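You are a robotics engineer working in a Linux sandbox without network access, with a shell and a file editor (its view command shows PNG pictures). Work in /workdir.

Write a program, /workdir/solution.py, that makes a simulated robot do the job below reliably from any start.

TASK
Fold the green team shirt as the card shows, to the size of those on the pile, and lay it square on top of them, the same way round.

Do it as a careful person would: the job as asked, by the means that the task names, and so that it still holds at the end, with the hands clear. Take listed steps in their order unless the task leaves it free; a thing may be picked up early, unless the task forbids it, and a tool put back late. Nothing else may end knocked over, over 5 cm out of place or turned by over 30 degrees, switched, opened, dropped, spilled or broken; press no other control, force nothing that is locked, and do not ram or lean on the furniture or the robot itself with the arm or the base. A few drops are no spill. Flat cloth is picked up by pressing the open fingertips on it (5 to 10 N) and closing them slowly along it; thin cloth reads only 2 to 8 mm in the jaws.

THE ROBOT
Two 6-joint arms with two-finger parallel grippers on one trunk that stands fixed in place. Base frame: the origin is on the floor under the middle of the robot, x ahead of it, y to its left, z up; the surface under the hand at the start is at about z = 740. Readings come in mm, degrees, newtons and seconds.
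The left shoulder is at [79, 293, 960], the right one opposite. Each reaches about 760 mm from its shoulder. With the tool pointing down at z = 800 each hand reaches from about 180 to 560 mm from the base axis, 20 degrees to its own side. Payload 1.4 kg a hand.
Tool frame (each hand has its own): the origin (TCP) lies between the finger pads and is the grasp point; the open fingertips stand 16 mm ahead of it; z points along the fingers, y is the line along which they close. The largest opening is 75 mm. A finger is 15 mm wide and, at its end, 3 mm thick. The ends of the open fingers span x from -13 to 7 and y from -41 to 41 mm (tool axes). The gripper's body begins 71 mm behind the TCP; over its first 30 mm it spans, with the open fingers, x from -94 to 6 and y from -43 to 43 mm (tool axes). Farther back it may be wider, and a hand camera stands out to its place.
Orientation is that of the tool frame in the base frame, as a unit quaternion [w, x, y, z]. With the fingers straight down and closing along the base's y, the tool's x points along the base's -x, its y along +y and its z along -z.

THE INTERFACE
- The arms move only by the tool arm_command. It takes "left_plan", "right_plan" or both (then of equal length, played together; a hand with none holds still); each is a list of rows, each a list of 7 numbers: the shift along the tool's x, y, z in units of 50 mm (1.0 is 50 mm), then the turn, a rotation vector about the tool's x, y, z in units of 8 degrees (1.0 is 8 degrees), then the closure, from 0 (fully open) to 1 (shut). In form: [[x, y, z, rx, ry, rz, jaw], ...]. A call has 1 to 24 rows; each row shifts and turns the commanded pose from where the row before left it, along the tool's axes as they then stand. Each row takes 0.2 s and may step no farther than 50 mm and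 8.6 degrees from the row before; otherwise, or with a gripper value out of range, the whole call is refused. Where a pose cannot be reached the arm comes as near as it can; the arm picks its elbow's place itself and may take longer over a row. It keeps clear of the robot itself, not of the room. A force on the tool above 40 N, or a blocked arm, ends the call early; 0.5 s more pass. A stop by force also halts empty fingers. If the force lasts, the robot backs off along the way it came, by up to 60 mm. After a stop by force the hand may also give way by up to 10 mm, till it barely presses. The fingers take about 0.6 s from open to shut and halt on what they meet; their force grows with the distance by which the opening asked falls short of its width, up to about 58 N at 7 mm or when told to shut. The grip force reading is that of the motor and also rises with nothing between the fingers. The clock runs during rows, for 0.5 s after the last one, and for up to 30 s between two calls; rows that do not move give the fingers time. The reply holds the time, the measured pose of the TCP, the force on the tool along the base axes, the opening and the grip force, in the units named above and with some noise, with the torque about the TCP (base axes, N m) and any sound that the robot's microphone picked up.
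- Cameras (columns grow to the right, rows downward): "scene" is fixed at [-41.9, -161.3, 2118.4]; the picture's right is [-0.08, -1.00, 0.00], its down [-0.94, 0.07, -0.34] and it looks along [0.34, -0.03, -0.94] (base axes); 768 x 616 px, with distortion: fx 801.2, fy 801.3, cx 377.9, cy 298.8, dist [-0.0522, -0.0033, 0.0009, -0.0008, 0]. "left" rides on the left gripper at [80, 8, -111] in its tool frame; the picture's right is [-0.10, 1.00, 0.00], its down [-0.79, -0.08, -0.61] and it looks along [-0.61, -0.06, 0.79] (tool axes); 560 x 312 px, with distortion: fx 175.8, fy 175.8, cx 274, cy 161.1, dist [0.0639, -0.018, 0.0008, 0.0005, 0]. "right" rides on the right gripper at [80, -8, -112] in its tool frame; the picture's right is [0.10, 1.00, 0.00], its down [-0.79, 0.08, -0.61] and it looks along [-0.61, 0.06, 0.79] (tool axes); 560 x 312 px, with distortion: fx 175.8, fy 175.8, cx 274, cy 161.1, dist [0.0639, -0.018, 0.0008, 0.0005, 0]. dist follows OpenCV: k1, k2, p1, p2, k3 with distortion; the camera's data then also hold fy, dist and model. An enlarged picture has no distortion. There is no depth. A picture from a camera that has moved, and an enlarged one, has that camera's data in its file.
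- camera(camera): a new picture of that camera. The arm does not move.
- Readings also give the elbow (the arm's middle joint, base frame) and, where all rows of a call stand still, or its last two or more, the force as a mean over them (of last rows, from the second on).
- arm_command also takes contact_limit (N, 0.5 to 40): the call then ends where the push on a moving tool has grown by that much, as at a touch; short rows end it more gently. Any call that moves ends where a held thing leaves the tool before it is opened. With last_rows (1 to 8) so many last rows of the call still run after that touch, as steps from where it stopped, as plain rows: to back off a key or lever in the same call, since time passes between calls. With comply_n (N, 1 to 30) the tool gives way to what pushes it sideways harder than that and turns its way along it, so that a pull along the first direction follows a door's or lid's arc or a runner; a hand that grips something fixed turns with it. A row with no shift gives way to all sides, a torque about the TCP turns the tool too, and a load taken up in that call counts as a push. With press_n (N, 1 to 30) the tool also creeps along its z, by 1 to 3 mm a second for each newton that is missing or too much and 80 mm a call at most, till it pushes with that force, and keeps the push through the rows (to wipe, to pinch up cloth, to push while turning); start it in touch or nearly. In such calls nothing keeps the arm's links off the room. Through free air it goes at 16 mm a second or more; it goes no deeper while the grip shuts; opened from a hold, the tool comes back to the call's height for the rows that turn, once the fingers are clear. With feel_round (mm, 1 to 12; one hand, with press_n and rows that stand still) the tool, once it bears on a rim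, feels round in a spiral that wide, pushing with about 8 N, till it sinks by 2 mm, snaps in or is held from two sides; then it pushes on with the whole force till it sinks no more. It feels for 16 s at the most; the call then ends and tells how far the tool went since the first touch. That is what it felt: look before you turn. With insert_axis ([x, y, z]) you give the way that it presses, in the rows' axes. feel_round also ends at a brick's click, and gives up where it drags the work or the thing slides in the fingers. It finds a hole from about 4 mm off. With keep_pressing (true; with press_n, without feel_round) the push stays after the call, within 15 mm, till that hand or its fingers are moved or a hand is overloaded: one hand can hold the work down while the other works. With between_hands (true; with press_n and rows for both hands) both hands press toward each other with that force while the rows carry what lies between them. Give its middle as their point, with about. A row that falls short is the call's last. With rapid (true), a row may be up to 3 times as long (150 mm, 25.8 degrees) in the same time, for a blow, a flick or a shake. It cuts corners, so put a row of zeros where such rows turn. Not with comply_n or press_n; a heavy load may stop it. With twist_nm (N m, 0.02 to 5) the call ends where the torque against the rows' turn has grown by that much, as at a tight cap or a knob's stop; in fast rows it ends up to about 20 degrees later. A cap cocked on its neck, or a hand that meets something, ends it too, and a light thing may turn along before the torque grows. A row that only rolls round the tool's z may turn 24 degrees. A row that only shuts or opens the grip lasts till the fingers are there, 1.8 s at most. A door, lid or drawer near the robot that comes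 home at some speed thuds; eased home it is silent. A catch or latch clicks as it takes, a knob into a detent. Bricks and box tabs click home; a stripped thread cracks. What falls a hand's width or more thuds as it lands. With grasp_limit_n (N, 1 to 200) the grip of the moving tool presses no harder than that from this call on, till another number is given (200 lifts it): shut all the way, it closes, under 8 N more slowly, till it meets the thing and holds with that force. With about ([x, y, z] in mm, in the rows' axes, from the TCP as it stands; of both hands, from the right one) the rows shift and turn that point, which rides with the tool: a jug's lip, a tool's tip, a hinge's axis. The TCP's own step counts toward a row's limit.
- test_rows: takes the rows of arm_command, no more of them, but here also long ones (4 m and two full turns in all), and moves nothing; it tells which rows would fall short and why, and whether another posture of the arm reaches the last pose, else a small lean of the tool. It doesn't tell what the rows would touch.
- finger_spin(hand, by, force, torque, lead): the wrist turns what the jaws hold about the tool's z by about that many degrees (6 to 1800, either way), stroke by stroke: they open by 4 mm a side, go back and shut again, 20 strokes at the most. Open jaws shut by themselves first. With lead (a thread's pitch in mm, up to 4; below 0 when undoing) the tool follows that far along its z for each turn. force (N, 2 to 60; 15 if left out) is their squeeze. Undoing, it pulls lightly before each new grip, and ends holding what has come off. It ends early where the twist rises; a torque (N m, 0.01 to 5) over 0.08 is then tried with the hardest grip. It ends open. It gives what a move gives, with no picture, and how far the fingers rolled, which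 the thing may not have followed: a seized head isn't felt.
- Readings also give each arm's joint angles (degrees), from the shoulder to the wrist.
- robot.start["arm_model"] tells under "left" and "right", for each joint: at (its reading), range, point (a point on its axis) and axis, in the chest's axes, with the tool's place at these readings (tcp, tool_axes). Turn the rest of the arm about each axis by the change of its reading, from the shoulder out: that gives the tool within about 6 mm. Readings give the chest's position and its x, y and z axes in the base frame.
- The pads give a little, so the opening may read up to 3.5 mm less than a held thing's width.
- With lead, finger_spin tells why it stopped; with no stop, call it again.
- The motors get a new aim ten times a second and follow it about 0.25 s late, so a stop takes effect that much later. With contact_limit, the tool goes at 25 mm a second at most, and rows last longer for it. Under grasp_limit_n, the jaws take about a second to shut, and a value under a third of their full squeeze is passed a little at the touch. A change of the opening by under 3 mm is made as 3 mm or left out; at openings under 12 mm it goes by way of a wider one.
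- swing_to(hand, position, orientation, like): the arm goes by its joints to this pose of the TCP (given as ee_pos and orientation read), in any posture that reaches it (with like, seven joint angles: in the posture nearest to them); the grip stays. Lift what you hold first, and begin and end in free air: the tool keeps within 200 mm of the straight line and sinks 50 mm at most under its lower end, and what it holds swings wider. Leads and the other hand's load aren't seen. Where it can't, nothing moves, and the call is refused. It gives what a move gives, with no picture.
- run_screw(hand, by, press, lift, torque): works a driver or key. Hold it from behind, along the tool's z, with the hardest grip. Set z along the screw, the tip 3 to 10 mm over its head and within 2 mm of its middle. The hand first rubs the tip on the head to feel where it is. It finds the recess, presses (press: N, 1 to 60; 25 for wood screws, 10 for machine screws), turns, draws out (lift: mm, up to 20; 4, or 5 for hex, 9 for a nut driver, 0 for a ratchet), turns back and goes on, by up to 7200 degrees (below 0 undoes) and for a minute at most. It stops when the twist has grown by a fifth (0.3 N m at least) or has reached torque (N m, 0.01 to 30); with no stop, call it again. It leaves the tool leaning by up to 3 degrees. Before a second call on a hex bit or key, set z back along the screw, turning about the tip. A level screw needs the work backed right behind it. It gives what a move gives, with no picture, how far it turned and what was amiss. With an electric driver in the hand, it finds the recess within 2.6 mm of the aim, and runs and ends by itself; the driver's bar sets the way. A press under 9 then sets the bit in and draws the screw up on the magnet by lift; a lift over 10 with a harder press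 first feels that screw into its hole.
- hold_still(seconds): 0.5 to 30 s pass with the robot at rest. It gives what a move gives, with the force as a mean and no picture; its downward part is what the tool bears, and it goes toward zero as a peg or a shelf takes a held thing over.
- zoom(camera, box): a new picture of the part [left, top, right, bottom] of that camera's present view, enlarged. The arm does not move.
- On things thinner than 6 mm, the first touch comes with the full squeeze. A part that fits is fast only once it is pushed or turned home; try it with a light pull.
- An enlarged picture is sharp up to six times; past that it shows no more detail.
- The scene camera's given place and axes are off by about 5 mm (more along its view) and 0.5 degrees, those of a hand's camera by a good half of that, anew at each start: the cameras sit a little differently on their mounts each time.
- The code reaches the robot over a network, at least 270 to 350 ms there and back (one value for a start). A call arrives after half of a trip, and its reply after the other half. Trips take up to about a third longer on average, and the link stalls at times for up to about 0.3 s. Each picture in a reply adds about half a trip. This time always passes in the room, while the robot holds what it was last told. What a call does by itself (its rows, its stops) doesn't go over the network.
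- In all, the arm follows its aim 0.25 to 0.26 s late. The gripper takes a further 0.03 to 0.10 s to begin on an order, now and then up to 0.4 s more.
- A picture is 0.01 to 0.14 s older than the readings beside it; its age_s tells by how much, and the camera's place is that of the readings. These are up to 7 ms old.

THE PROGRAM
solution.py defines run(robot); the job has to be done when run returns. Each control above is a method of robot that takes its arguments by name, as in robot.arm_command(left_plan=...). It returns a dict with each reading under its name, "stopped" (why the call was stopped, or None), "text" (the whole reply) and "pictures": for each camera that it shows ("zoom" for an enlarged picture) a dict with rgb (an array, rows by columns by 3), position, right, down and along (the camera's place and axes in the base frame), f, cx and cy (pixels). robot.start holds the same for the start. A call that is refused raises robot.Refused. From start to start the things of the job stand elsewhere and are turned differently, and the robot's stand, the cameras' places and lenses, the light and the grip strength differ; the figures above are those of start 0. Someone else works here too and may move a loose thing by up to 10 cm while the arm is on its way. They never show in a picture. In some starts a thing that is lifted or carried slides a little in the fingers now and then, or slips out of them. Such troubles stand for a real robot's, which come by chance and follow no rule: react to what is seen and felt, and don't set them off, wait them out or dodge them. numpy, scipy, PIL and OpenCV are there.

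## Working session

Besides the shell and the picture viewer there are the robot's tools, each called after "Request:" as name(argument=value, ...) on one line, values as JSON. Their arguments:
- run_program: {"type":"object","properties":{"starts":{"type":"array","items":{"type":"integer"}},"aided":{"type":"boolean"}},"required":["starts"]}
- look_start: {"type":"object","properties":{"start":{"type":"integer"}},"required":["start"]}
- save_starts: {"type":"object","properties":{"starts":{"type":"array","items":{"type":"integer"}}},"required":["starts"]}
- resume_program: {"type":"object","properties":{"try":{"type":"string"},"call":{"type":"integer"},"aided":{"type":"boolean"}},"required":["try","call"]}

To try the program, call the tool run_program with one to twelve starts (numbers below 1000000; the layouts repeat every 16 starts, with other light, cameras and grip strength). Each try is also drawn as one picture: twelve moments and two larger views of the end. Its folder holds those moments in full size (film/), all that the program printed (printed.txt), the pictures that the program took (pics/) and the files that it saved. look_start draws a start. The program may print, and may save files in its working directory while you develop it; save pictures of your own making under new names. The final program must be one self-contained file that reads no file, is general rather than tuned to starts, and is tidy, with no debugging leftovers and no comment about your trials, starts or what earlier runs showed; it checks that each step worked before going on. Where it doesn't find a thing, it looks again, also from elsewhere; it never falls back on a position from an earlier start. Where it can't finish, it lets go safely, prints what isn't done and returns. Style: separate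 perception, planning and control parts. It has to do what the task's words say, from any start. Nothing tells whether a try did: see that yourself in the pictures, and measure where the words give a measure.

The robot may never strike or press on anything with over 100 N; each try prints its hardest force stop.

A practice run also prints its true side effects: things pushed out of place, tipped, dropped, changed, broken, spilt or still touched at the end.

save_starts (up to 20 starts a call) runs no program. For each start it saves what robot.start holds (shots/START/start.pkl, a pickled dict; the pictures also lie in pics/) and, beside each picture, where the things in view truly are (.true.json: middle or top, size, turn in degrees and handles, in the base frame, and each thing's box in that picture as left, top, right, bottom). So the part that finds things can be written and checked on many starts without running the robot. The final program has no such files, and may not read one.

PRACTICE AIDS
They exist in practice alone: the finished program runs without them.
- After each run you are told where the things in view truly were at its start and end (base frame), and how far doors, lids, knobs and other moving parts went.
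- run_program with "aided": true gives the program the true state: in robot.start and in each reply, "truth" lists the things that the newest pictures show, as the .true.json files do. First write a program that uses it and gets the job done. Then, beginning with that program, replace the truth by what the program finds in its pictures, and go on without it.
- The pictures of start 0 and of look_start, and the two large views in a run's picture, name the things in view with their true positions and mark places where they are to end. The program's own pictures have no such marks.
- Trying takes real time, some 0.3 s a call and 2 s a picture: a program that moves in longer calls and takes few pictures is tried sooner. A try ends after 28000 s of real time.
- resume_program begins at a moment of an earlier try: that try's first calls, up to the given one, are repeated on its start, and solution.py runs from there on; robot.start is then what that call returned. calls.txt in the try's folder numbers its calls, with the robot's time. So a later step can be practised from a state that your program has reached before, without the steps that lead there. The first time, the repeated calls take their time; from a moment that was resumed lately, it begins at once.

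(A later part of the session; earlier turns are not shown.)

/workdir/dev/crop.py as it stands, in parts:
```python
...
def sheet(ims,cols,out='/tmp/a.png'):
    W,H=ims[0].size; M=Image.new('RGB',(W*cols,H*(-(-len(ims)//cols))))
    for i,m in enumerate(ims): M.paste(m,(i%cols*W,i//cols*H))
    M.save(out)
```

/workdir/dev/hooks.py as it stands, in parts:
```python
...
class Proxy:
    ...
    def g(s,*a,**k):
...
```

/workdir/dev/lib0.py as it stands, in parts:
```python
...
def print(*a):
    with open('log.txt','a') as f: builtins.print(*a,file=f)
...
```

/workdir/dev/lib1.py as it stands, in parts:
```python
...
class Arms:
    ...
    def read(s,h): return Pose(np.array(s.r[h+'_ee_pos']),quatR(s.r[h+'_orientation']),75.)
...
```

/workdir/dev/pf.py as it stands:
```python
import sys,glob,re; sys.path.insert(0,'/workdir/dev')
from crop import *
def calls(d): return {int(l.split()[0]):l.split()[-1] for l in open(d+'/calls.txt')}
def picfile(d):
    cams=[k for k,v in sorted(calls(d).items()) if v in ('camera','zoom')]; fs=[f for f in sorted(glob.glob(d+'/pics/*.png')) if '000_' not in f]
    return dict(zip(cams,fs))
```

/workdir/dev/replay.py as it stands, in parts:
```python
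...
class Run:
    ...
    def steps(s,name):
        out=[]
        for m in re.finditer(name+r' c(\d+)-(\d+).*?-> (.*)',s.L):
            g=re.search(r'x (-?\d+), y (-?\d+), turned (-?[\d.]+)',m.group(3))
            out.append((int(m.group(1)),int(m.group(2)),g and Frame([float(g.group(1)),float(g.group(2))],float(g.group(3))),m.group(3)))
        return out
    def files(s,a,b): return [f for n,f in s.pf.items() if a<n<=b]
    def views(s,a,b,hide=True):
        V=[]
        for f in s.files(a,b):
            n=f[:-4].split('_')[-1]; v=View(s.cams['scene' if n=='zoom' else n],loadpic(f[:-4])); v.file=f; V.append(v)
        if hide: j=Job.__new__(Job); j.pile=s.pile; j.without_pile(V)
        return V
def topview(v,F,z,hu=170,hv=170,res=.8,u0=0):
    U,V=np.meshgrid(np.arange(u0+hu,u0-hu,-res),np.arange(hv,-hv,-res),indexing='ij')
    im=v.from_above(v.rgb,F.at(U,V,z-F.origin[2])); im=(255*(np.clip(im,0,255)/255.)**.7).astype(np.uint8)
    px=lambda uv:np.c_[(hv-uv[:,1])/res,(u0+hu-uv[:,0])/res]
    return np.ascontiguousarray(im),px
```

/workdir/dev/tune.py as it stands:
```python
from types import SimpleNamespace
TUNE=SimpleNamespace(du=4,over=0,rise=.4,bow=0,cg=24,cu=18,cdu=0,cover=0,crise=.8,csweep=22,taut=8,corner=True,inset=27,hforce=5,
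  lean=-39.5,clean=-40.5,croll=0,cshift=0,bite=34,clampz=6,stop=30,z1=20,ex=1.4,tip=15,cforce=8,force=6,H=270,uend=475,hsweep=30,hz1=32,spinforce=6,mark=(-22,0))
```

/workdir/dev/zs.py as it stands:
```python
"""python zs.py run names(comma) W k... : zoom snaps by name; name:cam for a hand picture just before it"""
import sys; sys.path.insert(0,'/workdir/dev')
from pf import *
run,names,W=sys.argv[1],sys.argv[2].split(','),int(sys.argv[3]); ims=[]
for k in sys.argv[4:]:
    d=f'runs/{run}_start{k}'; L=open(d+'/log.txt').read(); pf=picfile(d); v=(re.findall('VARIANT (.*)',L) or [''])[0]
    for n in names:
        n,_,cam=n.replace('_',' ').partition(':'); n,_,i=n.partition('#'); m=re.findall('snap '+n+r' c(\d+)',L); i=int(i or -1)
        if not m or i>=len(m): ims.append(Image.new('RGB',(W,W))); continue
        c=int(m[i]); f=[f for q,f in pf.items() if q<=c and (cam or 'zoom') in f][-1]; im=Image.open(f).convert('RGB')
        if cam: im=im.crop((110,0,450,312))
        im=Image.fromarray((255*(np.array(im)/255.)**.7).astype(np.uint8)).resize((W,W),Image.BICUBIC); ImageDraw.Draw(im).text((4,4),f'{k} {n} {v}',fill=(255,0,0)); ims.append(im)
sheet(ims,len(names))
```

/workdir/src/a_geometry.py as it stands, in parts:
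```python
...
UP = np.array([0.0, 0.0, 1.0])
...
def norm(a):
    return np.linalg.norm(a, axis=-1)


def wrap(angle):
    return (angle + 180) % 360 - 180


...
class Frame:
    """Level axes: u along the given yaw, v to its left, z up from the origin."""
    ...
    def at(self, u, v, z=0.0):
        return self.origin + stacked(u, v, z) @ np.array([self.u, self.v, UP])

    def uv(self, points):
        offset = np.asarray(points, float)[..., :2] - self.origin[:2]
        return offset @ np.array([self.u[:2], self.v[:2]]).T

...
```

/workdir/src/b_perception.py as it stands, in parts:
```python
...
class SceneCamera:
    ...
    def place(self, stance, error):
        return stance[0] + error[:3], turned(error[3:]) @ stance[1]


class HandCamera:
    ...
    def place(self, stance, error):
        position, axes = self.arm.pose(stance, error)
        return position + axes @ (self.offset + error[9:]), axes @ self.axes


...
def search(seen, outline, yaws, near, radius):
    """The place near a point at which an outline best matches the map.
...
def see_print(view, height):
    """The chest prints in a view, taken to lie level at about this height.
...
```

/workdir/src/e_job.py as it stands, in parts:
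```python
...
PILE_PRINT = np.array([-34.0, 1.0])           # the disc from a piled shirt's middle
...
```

```bash
cd /workdir && for k in 176 177 181 184 186 190 191; do echo == $k; grep -E "snap (clamped|hanging|laid|end)" runs/014_start$k/log.txt | sed 's/ c[0-9]* own//; s/,\[[-0-9]*,[-0-9]*,[-0-9]*\]\] top [0-9]*$//' ; grep -B2 "snap laid" runs/014_start$k/log.txt | head -2 | cut -c18-120; done; python dev/zs.py 014 hanging,laid 440 177 181 186 184
```

```text
== 176
  snap clamped [[107,-95,23],[111,72,22],[-2,-34,15],[8,49,13],[99,10,2]] top 42 corners [[116,-106,13],[119,94,18],[-82,102,28],[-108,-86,5]
  snap hanging [[99,-78,37],[122,76,55],[95,-30,157],[82,49,149],[48,19,56]] top 271 corners [[125,-100,47],[143,96,60],[69,98,257],[44,-89,224]
  snap laid [[104,87,15],[84,-104,16],[-10,39,8],[-6,-51,5],[86,-26,1]] top 50 corners [[-106,-92,30],[81,-114,3],[93,115,17],[-88,97,14]
  snap end [[105,87,11],[84,-105,15],[-10,39,8],[-7,-52,5],[87,-27,1]] top 38 corners [[-138,-95,20],[85,-111,12],[97,112,1],[-120,102,18]
1646 right n=19 room=8 at=[ 466. -403. 1059.] [ 81. -39. -17.] err=[ 0.5  3.3 -1.2] F=[-9.8, -2.9, -4.8
1742 right n=18 room=9 at=[ 239. -352.  843.] [ 78. -40. -16.] err=[8.8 0.7 2.8] F=[4.1, 3.6, -2.2] op=
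== 177
  snap clamped [[109,-87,13],[91,97,22],[-16,-50,11],[10,19,13],[96,2,2]] top 42 corners [[107,-113,13],[98,112,21],[-108,93,16],[-117,-87,8]
  snap hanging [[104,-110,39],[110,83,45],[88,-41,150],[74,29,132],[37,5,42]] top 264 corners [[129,-110,48],[130,101,49],[52,94,233],[38,-82,231]
  snap laid [[105,128,-16],[97,-87,11],[13,42,16],[19,-33,8],[122,-23,0]] top 45 corners [[-79,104,10],[-95,-97,13],[95,-116,0],[105,128,-16]
  snap end [[96,131,-25],[79,-87,10],[1,50,15],[4,-26,7],[106,-19,1]] top 42 corners [[-136,-76,23],[75,-118,3],[102,127,-18],[-111,113,21]
1625 right n=19 room=9 at=[ 600. -356. 1055.] [ 99. -39. -23.] err=[-0.5  3.6 -4.2] F=[-4.0, -0.7, -2.3
1726 right n=18 room=10 at=[ 366. -367.  842.] [ 93. -40. -16.] err=[6.6 4.  2.3] F=[3.3, 0.5, -0.8] op
== 181
  snap clamped [[104,-94,32],[100,80,25],[6,-43,13],[7,49,18],[105,14,2]] top 46 corners [[119,-107,18],[113,99,16],[-90,90,18],[-108,-89,9]
  snap hanging [[97,-84,32],[112,100,51],[75,-33,128],[105,55,145],[64,40,31]] top 272 corners [[140,-84,66],[144,102,62],[64,91,251],[39,-82,230]
  snap laid [[113,101,9],[82,-115,4],[29,21,14],[4,-69,4],[116,-59,4]] top 51 corners [[-95,-98,31],[114,-114,3],[112,110,7],[-84,97,20]
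  snap end [[107,108,8],[53,-115,2],[13,28,12],[-20,-62,4],[93,-61,1]] top 37 corners [[-148,-68,16],[87,-116,1],[107,117,6],[-94,121,12]
1555 right n=19 room=8 at=[ 454. -378. 1059.] [ 83. -40. -17.] err=[-0.9  1.9 -0.6] F=[-1.9, -1.1, -1.0
1652 right n=18 room=9 at=[ 226. -335.  844.] [ 81. -40. -16.] err=[ 7.6 -0.9  3.8] F=[2.5, -3.5, 2.5] 
== 184
  snap clamped [[116,-88,20],[98,89,13],[-4,-36,14],[13,37,10],[98,17,2]] top 39 corners [[116,-109,11],[110,109,16],[-111,95,18],[-105,-91,5]
  snap hanging [[97,-80,34],[114,82,52],[84,-25,150],[80,37,136],[33,19,52]] top 267 corners [[116,-99,51],[141,96,56],[45,102,244],[42,-87,223]
  snap laid [[109,94,16],[82,-98,19],[1,30,8],[6,-42,6],[100,-33,6]] top 52 corners [[-98,-105,21],[85,-121,22],[105,110,5],[-85,97,11]
  snap end [[110,95,17],[82,-99,18],[1,30,8],[6,-42,7],[100,-33,5]] top 42 corners [[-136,-102,21],[85,-121,22],[105,110,5],[-107,101,26]
1633 right n=19 room=8 at=[ 544. -451. 1057.] [ 72. -40. -35.] err=[-0.1  1.9 -0.8] F=[0.4, 0.9, -0.5] 
1725 right n=18 room=9 at=[ 331. -368.  841.] [ 68. -40. -16.] err=[ 5.4 -1.9  1.4] F=[3.9, -0.5, -1.4]
== 186
  snap clamped [[115,-85,15],[106,95,22],[-12,-34,6],[-4,36,15],[91,9,2]] top 42 corners [[113,-105,17],[110,113,18],[-109,107,16],[-108,-90,16]
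  snap hanging [[98,-81,37],[109,94,45],[79,-30,158],[84,38,156],[42,9,58]] top 272 corners [[127,-89,61],[125,112,49],[49,109,247],[36,-87,241]
  snap laid [[101,134,-30],[91,-104,11],[1,25,9],[-9,-39,4],[96,-33,32]] top 55 corners [[-91,100,26],[-96,-106,28],[90,-125,3],[101,134,-30]
  snap end [[100,132,-35],[91,-106,10],[1,25,9],[-9,-40,4],[97,-34,28]] top 42 corners [[-128,-107,13],[89,-125,0],[100,132,-35],[-106,107,15]
1734 right n=19 room=8 at=[ 500. -399. 1059.] [ 95. -39. -11.] err=[ 0.2  0.2 -0.9] F=[7.6, 2.5, 1.8] o
1827 right n=18 room=9 at=[ 262. -407.  842.] [ 92. -40. -15.] err=[ 4.7 -2.   2.2] F=[5.0, 2.8, -2.1] 
== 190
  snap clamped [[117,-64,2],[107,99,18],[-14,-25,16],[16,23,13],[101,13,2]] top 47 corners [[114,-102,11],[117,109,17],[-101,110,15],[-97,-85,6]
  snap hanging [[102,-96,41],[110,84,44],[75,-31,157],[90,24,134],[86,-9,40]] top 266 corners [[134,-99,55],[130,97,49],[42,100,235],[51,-86,225]
  snap laid [[91,98,6],[105,-86,11],[-2,49,8],[19,-20,5],[115,25,1]] top 47 corners [[-80,-102,7],[101,-104,7],[85,120,-2],[-91,104,23]
  snap end [[91,98,6],[105,-86,11],[-2,49,8],[18,-19,4],[115,25,1]] top 49 corners [[-98,-103,24],[101,-105,7],[84,120,-3],[-99,106,14]
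1702 right n=19 room=8 at=[ 576. -332. 1056.] [ 93. -39. -23.] err=[-0.7 -0.1 -3. ] F=[-11.7, -2.5, -4.
1796 right n=18 room=8 at=[ 341. -305.  842.] [ 84. -39. -16.] err=[7.5 2.1 1.6] F=[4.0, 0.3, 0.0] op=5
== 191
  snap clamped [[93,-93,4],[95,88,28],[-24,-36,12],[-15,27,15],[86,20,2]] top 44 corners [[93,-117,15],[105,105,14],[-108,105,14],[-127,-86,29]
  snap hanging [[104,-119,54],[85,64,41],[71,-48,163],[66,8,162],[35,-1,58]] top 271 corners [[121,-119,72],[100,79,57],[22,85,239],[35,-110,253]
  snap laid [[98,105,-31],[108,-62,14],[3,51,8],[9,-16,3],[115,9,7]] top 53 corners [[-73,112,20],[-75,-93,23],[118,-82,8],[97,122,-3]
  snap end [[98,102,-31],[108,-62,14],[3,52,8],[9,-16,4],[115,9,5]] top 39 corners [[-112,113,14],[-96,-101,20],[118,-82,7],[97,122,-6]
1476 right n=19 room=9 at=[ 481. -368. 1059.] [-91. -39.  29.] err=[0.3 2.9 0.3] F=[-2.6, 2.2, -3.1] op
1576 right n=18 room=8 at=[ 245. -414.  843.] [-80. -40.  16.] err=[6.  1.5 3.1] F=[1.3, 3.4, 2.0] op=7
```

View /tmp/a.png

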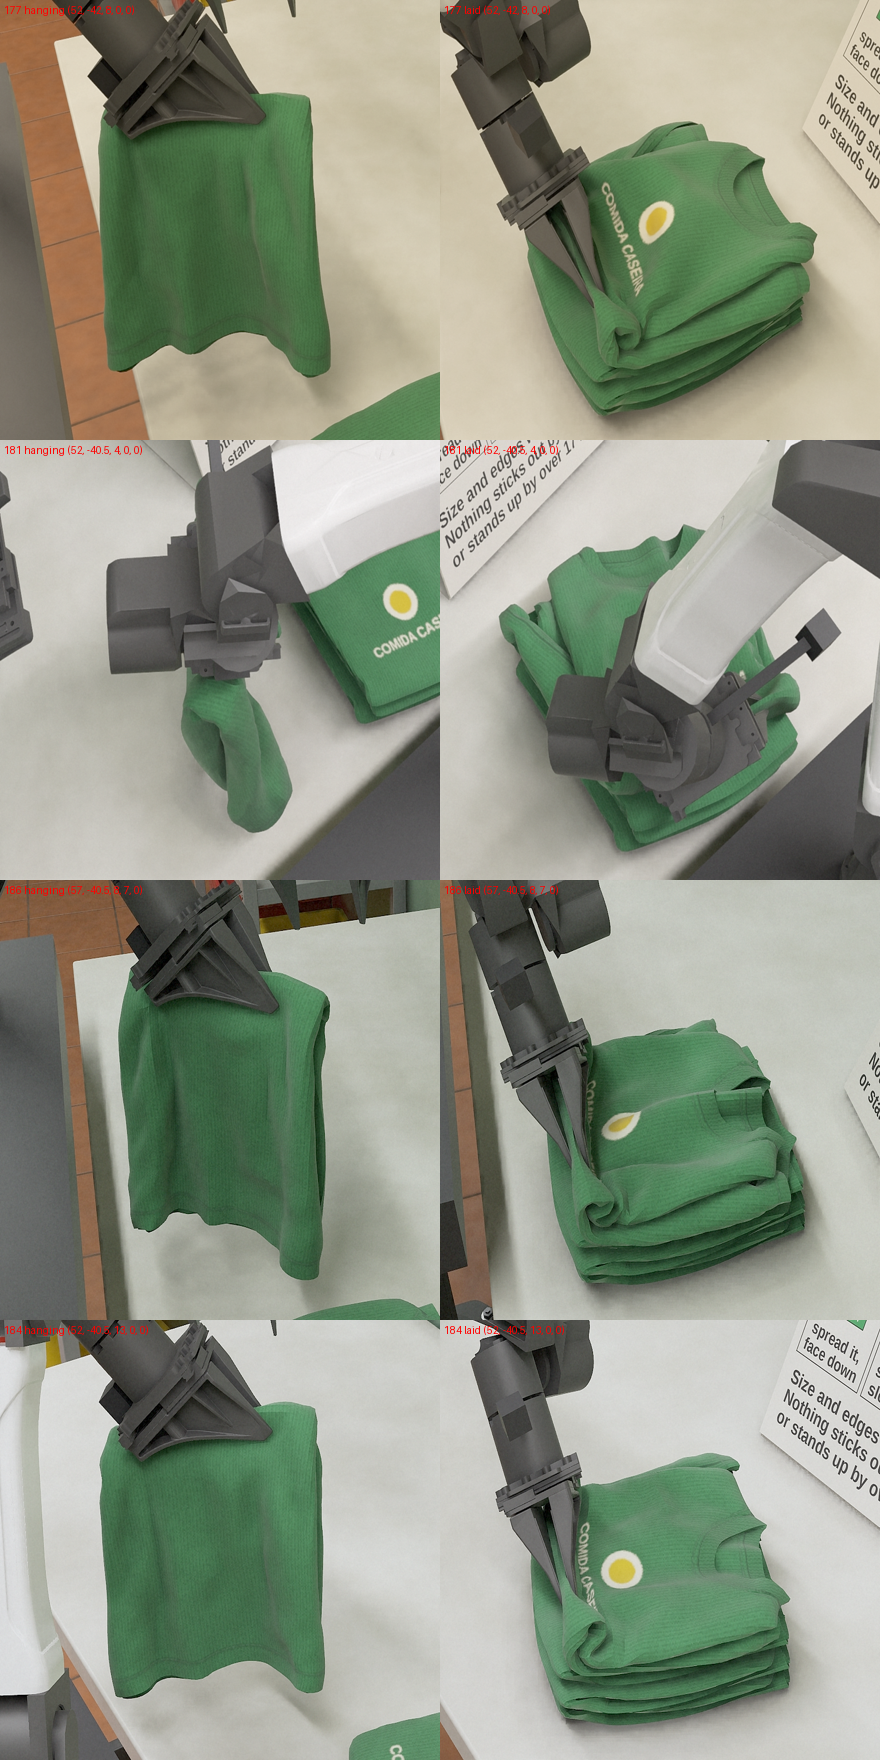

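```bash
cd /workdir && cat > /tmp/v2.py <<'E'
exec(open('/workdir/dev/replay.py').read())
for k in (176,177,179,180,181,182,184,186,188,190,191):
    r=Run(f'runs/014_start{k}'); st=r.steps('check_pile')
    if not st: continue
    a,b,_,_=st[0]; g=re.findall(r'true x (-?\d+), y (-?\d+), turned (-?[\d.]+)',r.L)[-1]; T=Frame([float(g[0]),float(g[1])],float(g[2]),802)
    V=r.views(a,b,False); out=[]
    for v in V:
        for f,px in see_print(v,803):
            if norm(f.uv(T.origin))<120: out.append(f"{v.file.split('_')[-1][:1]} {(T.uv(f.origin)-PILE_PRINT).round()} {wrap(f.yaw-T.yaw):.0f} px{px:.1f}")
    a,b,_,_=r.steps('survey')[0]; V=r.views(a,b,False); o2=[]
    for v in V:
        for f,px in see_print(v,803):
            if norm(f.uv(T.origin))<120: o2.append(f"{v.file.split('_')[-1][:1]} {(T.uv(f.origin)-PILE_PRINT).round()} {wrap(f.yaw-T.yaw):.0f} px{px:.1f}")
    print(k,'check',out,'final',T.uv(r.pile.origin).round(),round(r.pile.origin[2]),'\n    survey',o2)
ims=[]
for k in (176,177,181,186):
    r=Run(f'runs/014_start{k}'); c=int(re.findall(r'snap hanging c(\d+)',r.L)[0]); ims.append(Image.open([f for n,f in r.pf.items() if n<c and 'left' in f][-1]).convert('RGB'))
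    a,b,_,_=r.steps('check_pile')[0]; ims+= [Image.open(f).convert('RGB') for f in r.files(a,b) if 'right' in f]
sheet(ims,3)
E
python /tmp/v2.py
```

```text
176 check ['r [1. 0.] 0 px1.6', 's [-0. -1.] -0 px1.2', 'r [3. 1.] 1 px1.5'] final [2. 0.] 803 
    survey ['r [3. 0.] 0 px1.4', 'r [3. 4.] 0 px1.2', 'r [2. 1.] 0 px1.6']
177 check ['s [-4. -8.] -1 px1.4', 'r [ 0. -3.] -0 px1.6'] final [-1. -4.] 803 
    survey ['l [-5.  6.] -2 px3.1', 'r [-2. -3.] -1 px2.1', 'r [-1.  2.] -1 px1.4', 'r [-3. -5.] -1 px1.2', 'r [-1. -1.] -1 px1.6', 'r [-1.  0.] -1 px1.7', 'r [-4. -3.] -1 px2.3', 'r [-3. -7.] -1 px1.8']
179 check ['s [ 1. -5.] -2 px1.4', 'r [7. 2.] -1 px1.5'] final [6. 1.] 803 
    survey ['r [3. 2.] -2 px1.8', 'r [2. 9.] -2 px1.4', 'r [4. 4.] -2 px1.9', 'r [3. 7.] -3 px1.5', 'r [ 4. -2.] -2 px2.1']
180 check ['r [ 3. -1.] 0 px1.6', 's [ 2. -4.] 0 px1.1', 'r [ 5. -1.] 0 px1.5'] final [ 4. -1.] 803 
    survey ['r [3. 3.] -1 px1.2', 'r [2. 0.] -0 px1.8', 'r [ 5. -2.] 0 px1.4']
181 check ['r [-1.  6.] -1 px1.7', 's [-6. 12.] -2 px1.5', 'r [-0.  5.] -0 px1.6'] final [-1.  6.] 803 
    survey ['r [1. 6.] -0 px1.4', 'r [1. 8.] -0 px1.1', 'r [-1.  6.] -1 px1.6', 's [-6. 12.] -2 px1.5']
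182 check ['s [1. 3.] -0 px1.3', 'r [6. 6.] -0 px1.4'] final [5. 5.] 803 
    survey ['r [1. 6.] -1 px1.3', 'r [4. 9.] 1 px1.6', 's [1. 3.] -0 px1.3', 'r [2. 4.] -1 px1.8']
184 check ['r [-1.  2.] 0 px1.7', 's [-5. -5.] -0 px1.8', 'r [-0.  2.] 1 px1.5'] final [-1.  2.] 803 
    survey ['r [-3.  2.] -0 px1.7', 'r [-4.  8.] -0 px1.1', 'r [-2.  5.] 0 px1.5', 'r [-4.  7.] -1 px1.3', 'r [-4.  1.] -1 px2.2', 'r [-1. -2.] -0 px1.8']
186 check ['r [-11.   3.] -1 px1.8', 's [-10.  -1.] -1 px1.6', 'r [-9.  2.] -0 px1.5'] final [-9.  2.] 803 
    survey ['r [-11.   3.] -0 px1.4', 'r [-10.   7.] -0 px1.1', 'r [-12.   3.] -1 px1.8', 's [-10.  -1.] -1 px1.6', 'r [-10.  -2.] -1 px1.4']
188 check ['s [ 1. -4.] -1 px1.4', 'r [ 5. -0.] 0 px1.5'] final [ 5. -1.] 803 
    survey ['r [6. 5.] 1 px1.1', 'r [4. 1.] -0 px1.6', 's [ 1. -4.] -1 px1.4']
190 check ['r [-4.  2.] 0 px1.7', 's [-9. -0.] -1 px1.2', 'r [-4.  2.] 0 px1.6'] final [-4.  2.] 803 
    survey ['r [-7.  0.] -0 px2.0', 'r [-6.  5.] -0 px1.2', 'r [-5.  2.] -0 px0.9', 'r [-6. -2.] -0 px1.3', 'r [-6.  4.] -0 px1.5', 'r [-7.  1.] -0 px2.2', 'r [-5. -3.] -0 px1.6']
191 check ['s [-18.   3.] -1 px1.4', 'r [-16.   7.] -0 px1.5'] final [-16.   6.] 803 
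    survey ['r [-19.  10.] -1 px1.3', 'r [-18.  13.] 0 px1.4', 'r [-22.  10.] -1 px1.8', 's [-18.   3.] -1 px1.4', 'r [-17.   7.] -1 px1.6']
```

View /tmp/a.png

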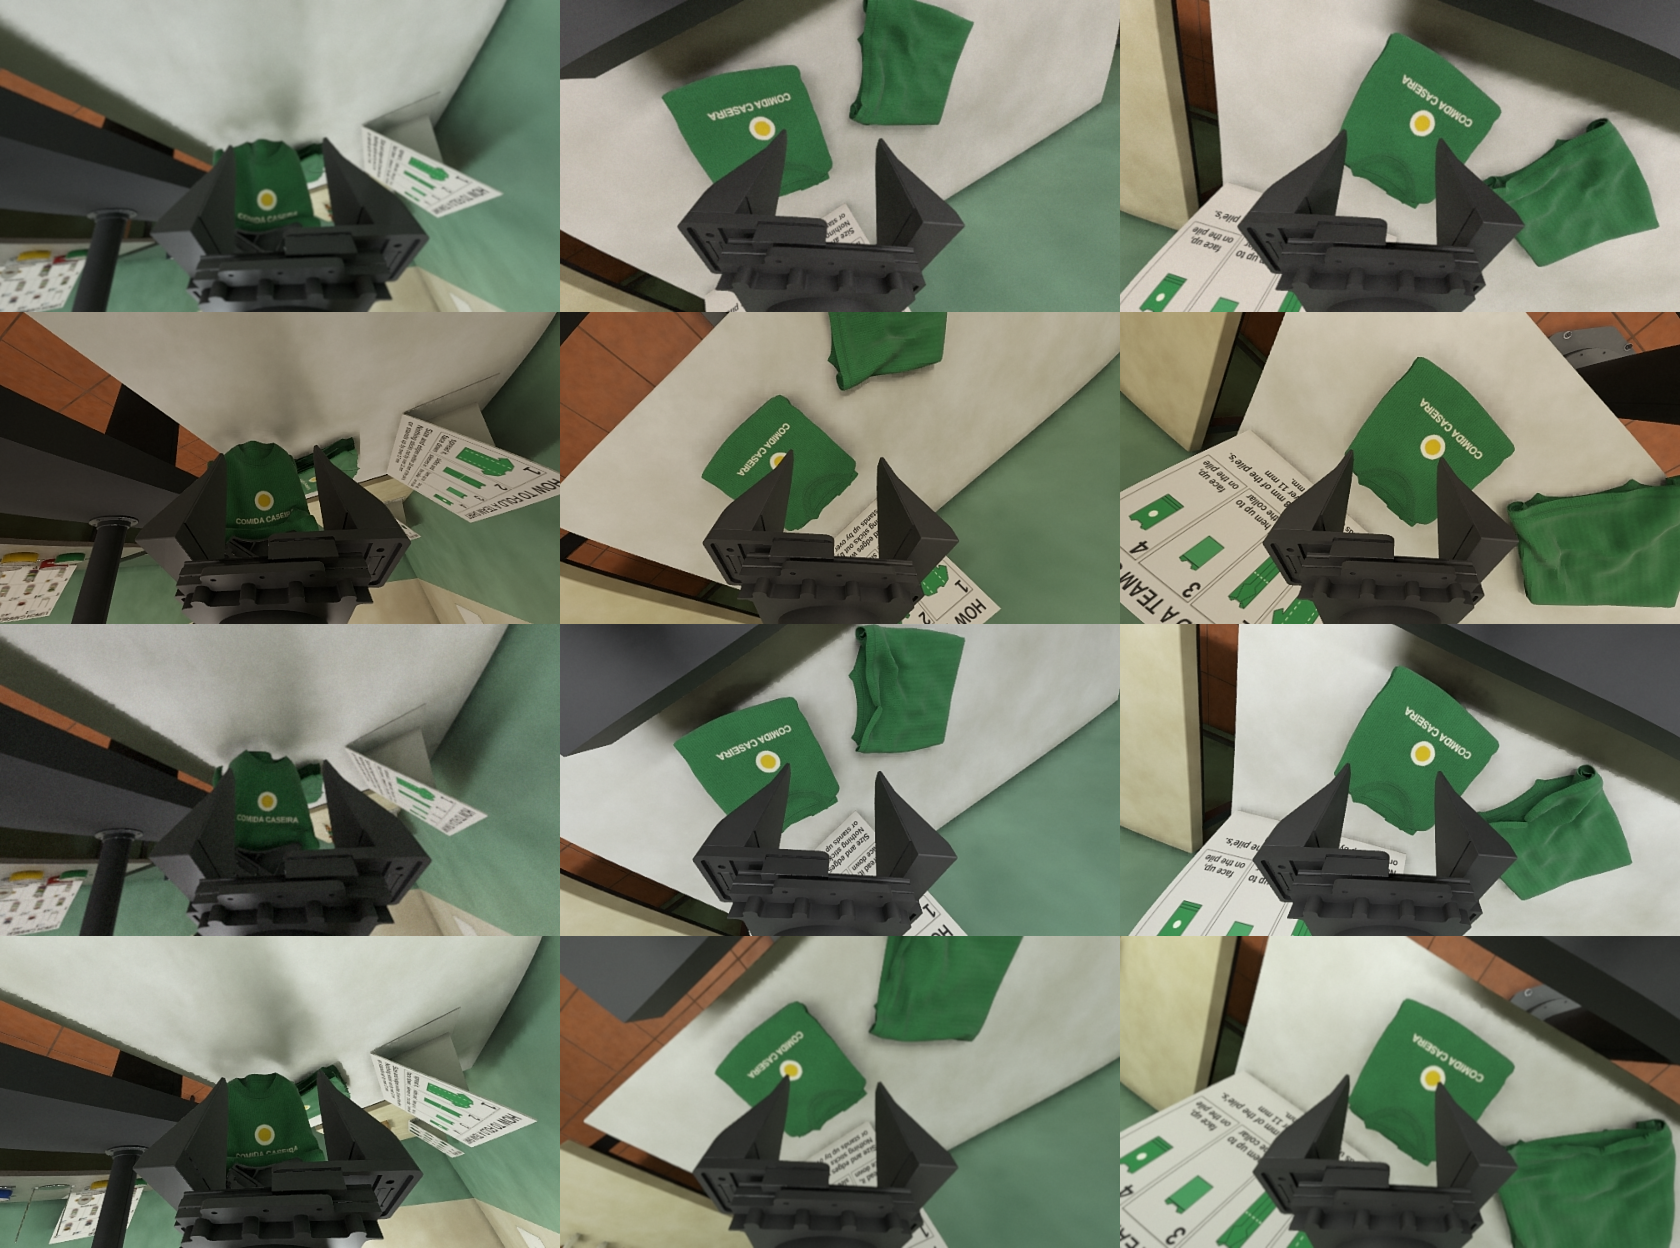

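```bash
cd /workdir && cat > /tmp/v3.py <<'E'
exec(open('/workdir/dev/replay.py').read())
import copy
def upon(view,origin,axes):
    v=copy.copy(view); p,a=view.place(); v.place=lambda error=None:((p-origin)@axes,axes.T@a); return v
ims=[]
for k in (176,177,181,184,186,188,190,191):
    r=Run(f'runs/014_start{k}'); m=re.search(r'snap hanging c(\d+) own (\S+) top \d+ corners (\S+)',r.L); c=int(m.group(1)); own=np.array(eval(m.group(2))); co=np.array(eval(m.group(3)))
    v=[x for x in r.views(c-4,c,False) if 'left' in x.file][-1]
    _,_,F,s=r.steps('find_packet')[-1]; L=float(re.search(r'size \[\s*([\d.]+)',s).group(1))
    tr=re.findall(r'true own (\S+) top \d+ corners (\S+)',r.L[:m.start()])[-1]; pre=np.array(eval(tr[1])); g=pre[np.argsort(pre[:4,0])[:2],1].mean()
    top=F.at(L/2-40,0,235); t=np.radians(10); n=-F.u*np.cos(t)+UP*np.sin(t); d=-UP*np.cos(t)-F.u*np.sin(t); A=np.column_stack([d,np.cross(n,d),n])
    w=upon(v,top,A); sgn=np.cross(n,d)@F.v
    P=see_print(w,5.)
    print(k,'sgn %.0f'%sgn,[(f.origin[:2].round(),round(f.yaw,1),'-> neck %.0f'%(sgn*f.at(120,0)[1]),'disc %.0f'%(sgn*f.origin[1])) for f,_ in P],'| true neck',own[4,1],'gauge',g,'hem',own[:2,1].mean(),'cam',w.place()[0].round())
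    im,px=topview(w,Frame((0,0),0,0),5,140,170,.9,100); ims.append(Image.fromarray(im))
sheet(ims,4)
E
python /tmp/v3.py
```

```text
176 sgn -1 [] | true neck 19 gauge 4.5 hem -1.0 cam [ -3.  29. 356.]
177 sgn -1 [(array([55., -7.]), 2.0, '-> neck 3', 'disc 7')] | true neck 5 gauge 0.5 hem -13.5 cam [ -5.  24. 355.]
181 sgn -1 [(array([ 75., -11.]), -10.2, '-> neck 33', 'disc 11')] | true neck 40 gauge -3.5 hem 8.0 cam [ -6.  29. 352.]
184 sgn -1 [(array([ 46., -15.]), 1.4, '-> neck 12', 'disc 15')] | true neck 19 gauge 3.0 hem 1.0 cam [ -4.  23. 354.]
186 sgn -1 [(array([36., -6.]), -3.6, '-> neck 13', 'disc 6')] | true neck 9 gauge 8.0 hem 6.5 cam [ -6.  23. 356.]
188 sgn -1 [] | true neck -53 gauge -7.5 hem -50.0 cam [ -8.  47. 347.]
190 sgn -1 [] | true neck -9 gauge 19.5 hem -6.0 cam [ -5.  27. 358.]
191 sgn -1 [] | true neck -1 gauge 3.5 hem -27.5 cam [-28.  93. 295.]
```

View /tmp/a.png

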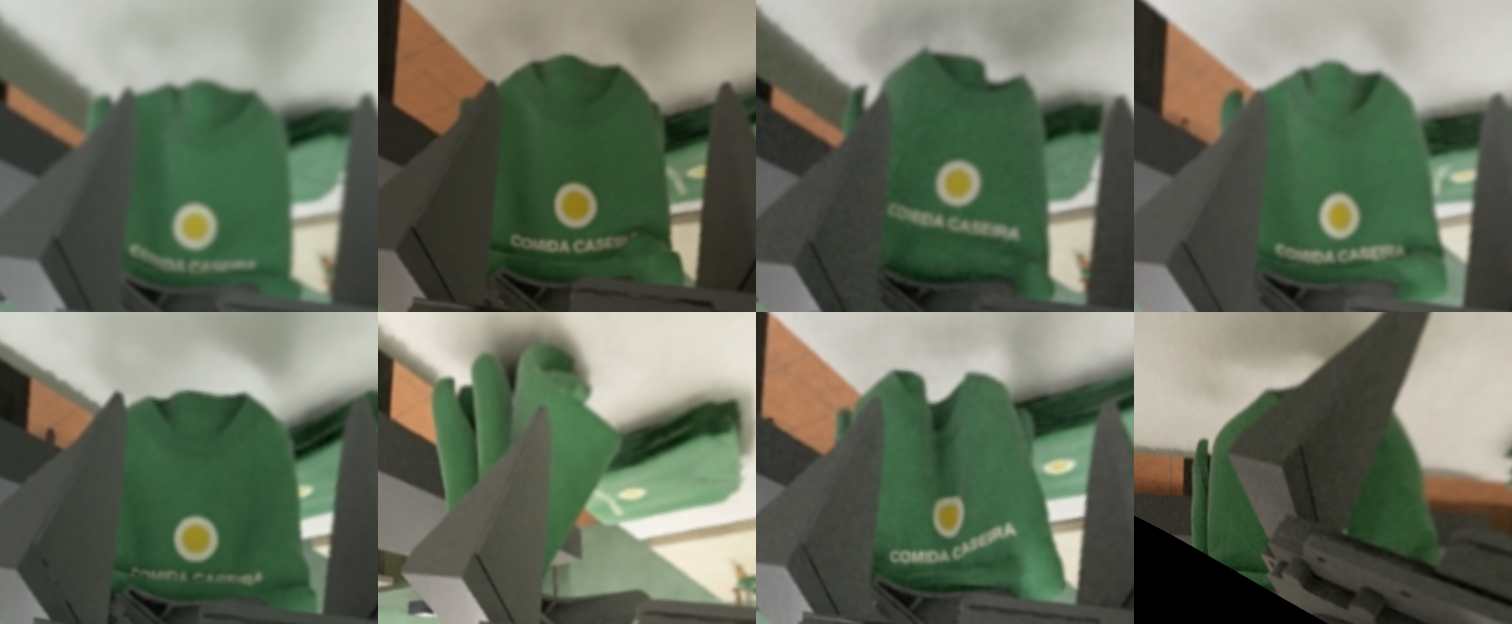

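```bash
cd /workdir && sed -n '/find_strip/,$p' runs/014_start185/log.txt | cut -c1-330; grep -h "STOP" runs/0*/log.txt | cut -c1-260 | sort | uniq | head -20; grep -h "   test" runs/014*/log.txt | cut -c1-120 | sort | uniq -c | sort -rn | head
```

```text
find_strip c38-45 cpu 0.2 -> x 292, y 215, turned -12.2 size [ 97.3  84.9 128.3 113.3] doubt [1.4 5.6 0.4] support [230 135   0   1   3   5   1   0   2   7 116 253 148]
    true own [[1,-100,7],[10,89,12],[367,-42,17],[389,12,15],[479,-7,2]] top 44 corners [[1,-126,12],[469,-112,6],[472,86,10],[1,95,6],[479,-7,2]] top 44
   test left hand would fall short: row 5 (row 5: joint 4 at its end (1 is at the shoulder); short by 27.0 mm and 0.0 degrees; no clear posture reaches the last pose from here; i
   test left hand would fall short: row 5 (row 5: joint 4 at its end (1 is at the shoulder); short by 32.0 mm and 0.0 degrees; no clear posture reaches the last pose from here; i
   test left hand would fall short: row 5 (row 5: joint 4 at its end (1 is at the shoulder); short by 37.0 mm and 0.0 degrees; no clear posture reaches the last pose from here; i
   test left hand would fall short: row 5 (row 5: joint 4 at its end (1 is at the shoulder); short by 44.0 mm and 0.0 degrees; no clear posture reaches the last pose from here; i
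   test left hand would fall short: row 5 (row 5: joint 4 at its end (1 is at the shoulder); short by 77.0 mm and 0.0 degrees; no clear posture reaches the last pose from here; i
  c51 t=74.8 rt=448 left n=6 room=8 at=[319. 286. 789.] [-102.   32.   -6.] err=[2.1 1.5 1.8] F=[-0.9, 0.3, 1.1] op=47.9
  c51 t=74.8 rt=448 right n=6 room=37 at=[280. 112. 788.] [78. 32.  0.] err=[1.8 0.2 2.6] F=[-3.5, -5.6, 2.2] op=47.7
  c52 t=78.5 rt=517 left n=14 room=8 at=[337. 280. 762.] [-102.   32.   -7.] err=[-5.6 -2.4 12.2] F=[-1.8, 0.9, 10.2] op=2.7
  c52 t=78.5 rt=517 right n=14 room=40 at=[296. 114. 765.] [78. 33.  1.] err=[ 7.3 29.  29.4] F=[-1.5, -1.2, 7.2] op=3.8
take_hem c45-52 cpu 0.1 -> {'left': <<run_path>.Grip object at 0x7f6094af3070>, 'right': <<run_path>.Grip o
   STOP None ['left hand out of reach, approached as far as the arm can: row 10 (row 10: joint 4, 6 at its end (1 is at the shoulder); short by 8.0 mm and 1.0 degrees)']
  c53 t=81.3 rt=580 left n=12 room=-7 at=[293. 297. 970.] [-102.   32.    2.] err=[0. 0. 0.] F=[1.2, -0.4, -1.0] op=2.7
  c53 t=81.3 rt=580 right n=12 room=28 at=[254. 109. 973.] [78. 32.  0.] err=[0. 0. 0.] F=[-2.8, -4.2, -3.7] op=3.8
  c54 t=84.2 rt=632 left n=10 room=-0 at=[293. 298. 971.] [-102.   32.    3.] err=[ 0.6  0.6 -2.1] F=[0.3, 0.3, -0.9] op=39.9
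  c54 t=84.2 rt=632 right n=10 room=33 at=[254. 108. 977.] [78. 32.  0.] err=[-0.1 -0.9  0.9] F=[-0.1, -0.1, -0.8] op=39.7
   STOP None ["left hand out of reach, approached as far as the arm can: row 1 (row 1: the arm can't take that pose from this posture; short by 21.0 mm and 1.0 degrees)"]
   STOP None ["left hand out of reach, approached as far as the arm can: row 1 (row 1: the arm can't take that pose from this posture; short by 29.0 mm and 0.0 degrees)"]
   STOP None ["left hand out of reach, approached as far as the arm can: row 1 (row 1: the arm can't take that pose from this posture; short by 34.0 mm and 0.0 degrees)"]
   STOP None ["left hand out of reach, approached as far as the arm can: row 13 (row 13: the arm can't take that pose from this posture; short by 11.0 mm and 0.0 degrees)"]
   STOP None ["left hand out of reach, approached as far as the arm can: row 6 (row 6: the arm can't take that pose from this posture; short by 8.0 mm and 1.0 degrees)"]
   STOP None ["left hand out of reach, approached as far as the arm can: row 6 (row 6: the arm would meet the robot's body; short by 16.0 mm and 0.0 degrees)"]
   STOP None ["left hand out of reach, approached as far as the arm can: row 9 (row 9: the arm can't take that pose from this posture; short by 12.0 mm and 0.0 degrees)"]
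   STOP None ["left hand out of reach, approached as far as the arm can: row 9 (row 9: the arm can't take that pose from this posture; short by 19.0 mm and 0.0 degrees)"]
   STOP None ["right hand out of reach, approached as far as the arm can: row 1 (row 1: the arm can't take that pose from this posture; short by 11.0 mm and 0.0 degrees)"]
   STOP None ["right hand out of reach, approached as far as the arm can: row 1 (row 1: the arm can't take that pose from this posture; short by 18.0 mm and 6.0 degrees)"]
   STOP None ["right hand out of reach, approached as far as the arm can: row 1 (row 1: the arm can't take that pose from this posture; short by 23.0 mm and 2.0 degrees)"]
   STOP None ["right hand out of reach, approached as far as the arm can: row 1 (row 1: the arm can't take that pose from this posture; short by 31.0 mm and 6.0 degrees)"]
   STOP None ["right hand out of reach, approached as far as the arm can: row 1 (row 1: the arm can't take that pose from this posture; short by 32.0 mm and 1.0 degrees)"]
   STOP None ["right hand out of reach, approached as far as the arm can: row 1 (row 1: the arm can't take that pose from this posture; short by 33.0 mm and 1.0 degrees)"]
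   STOP None ["right hand out of reach, approached as far as the arm can: row 1 (row 1: the arm can't take that pose from this posture; short by 35.0 mm and 1.0 degrees)"]
   STOP None ["right hand out of reach, approached as far as the arm can: row 1 (row 1: the arm can't take that pose from this posture; short by 38.0 mm and 0.0 degrees)"]
   STOP None ["right hand out of reach, approached as far as the arm can: row 1 (row 1: the arm can't take that pose from this posture; short by 9.0 mm and 2.0 degrees)"]
   STOP None ["right hand out of reach, approached as far as the arm can: row 10 (row 10: the arm can't take that pose from this posture; short by 5.0 mm and 0.0 degrees)"]
   STOP None ["right hand out of reach, approached as far as the arm can: row 10 (row 10: the arm can't take that pose from this posture; short by 7.0 mm and 2.0 degrees)"]
   STOP None ["right hand out of reach, approached as far as the arm can: row 11 (row 11: the arm can't take that pose from this posture; short by 4.0 mm and 5.0 degrees)"]
     11    test every row is in reach
      1    test left hand would fall short: row 5 (row 5: joint 4 at its end (1 is at the shoulder); short by 77.0 mm and 0.0 de
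      1    test left hand would fall short: row 5 (row 5: joint 4 at its end (1 is at the shoulder); short by 44.0 mm and 0.0 de
      1    test left hand would fall short: row 5 (row 5: joint 4 at its end (1 is at the shoulder); short by 37.0 mm and 0.0 de
      1    test left hand would fall short: row 5 (row 5: joint 4 at its end (1 is at the shoulder); short by 32.0 mm and 0.0 de
      1    test left hand would fall short: row 5 (row 5: joint 4 at its end (1 is at the shoulder); short by 27.0 mm and 0.0 de
      1    test left hand would fall short: row 2, 4, 5 (row 2: the arm would meet the other arm; short by 37.0 mm and 0.0 degre
      1    test left hand would fall short: row 1, 2, 3 (row 1: the arm would meet the other arm; short by 4.0 mm and 0.0 degree
      1    test left hand would fall short: row 1, 2, 3 (row 1: the arm would meet the other arm; short by 11.0 mm and 0.0 degre
```

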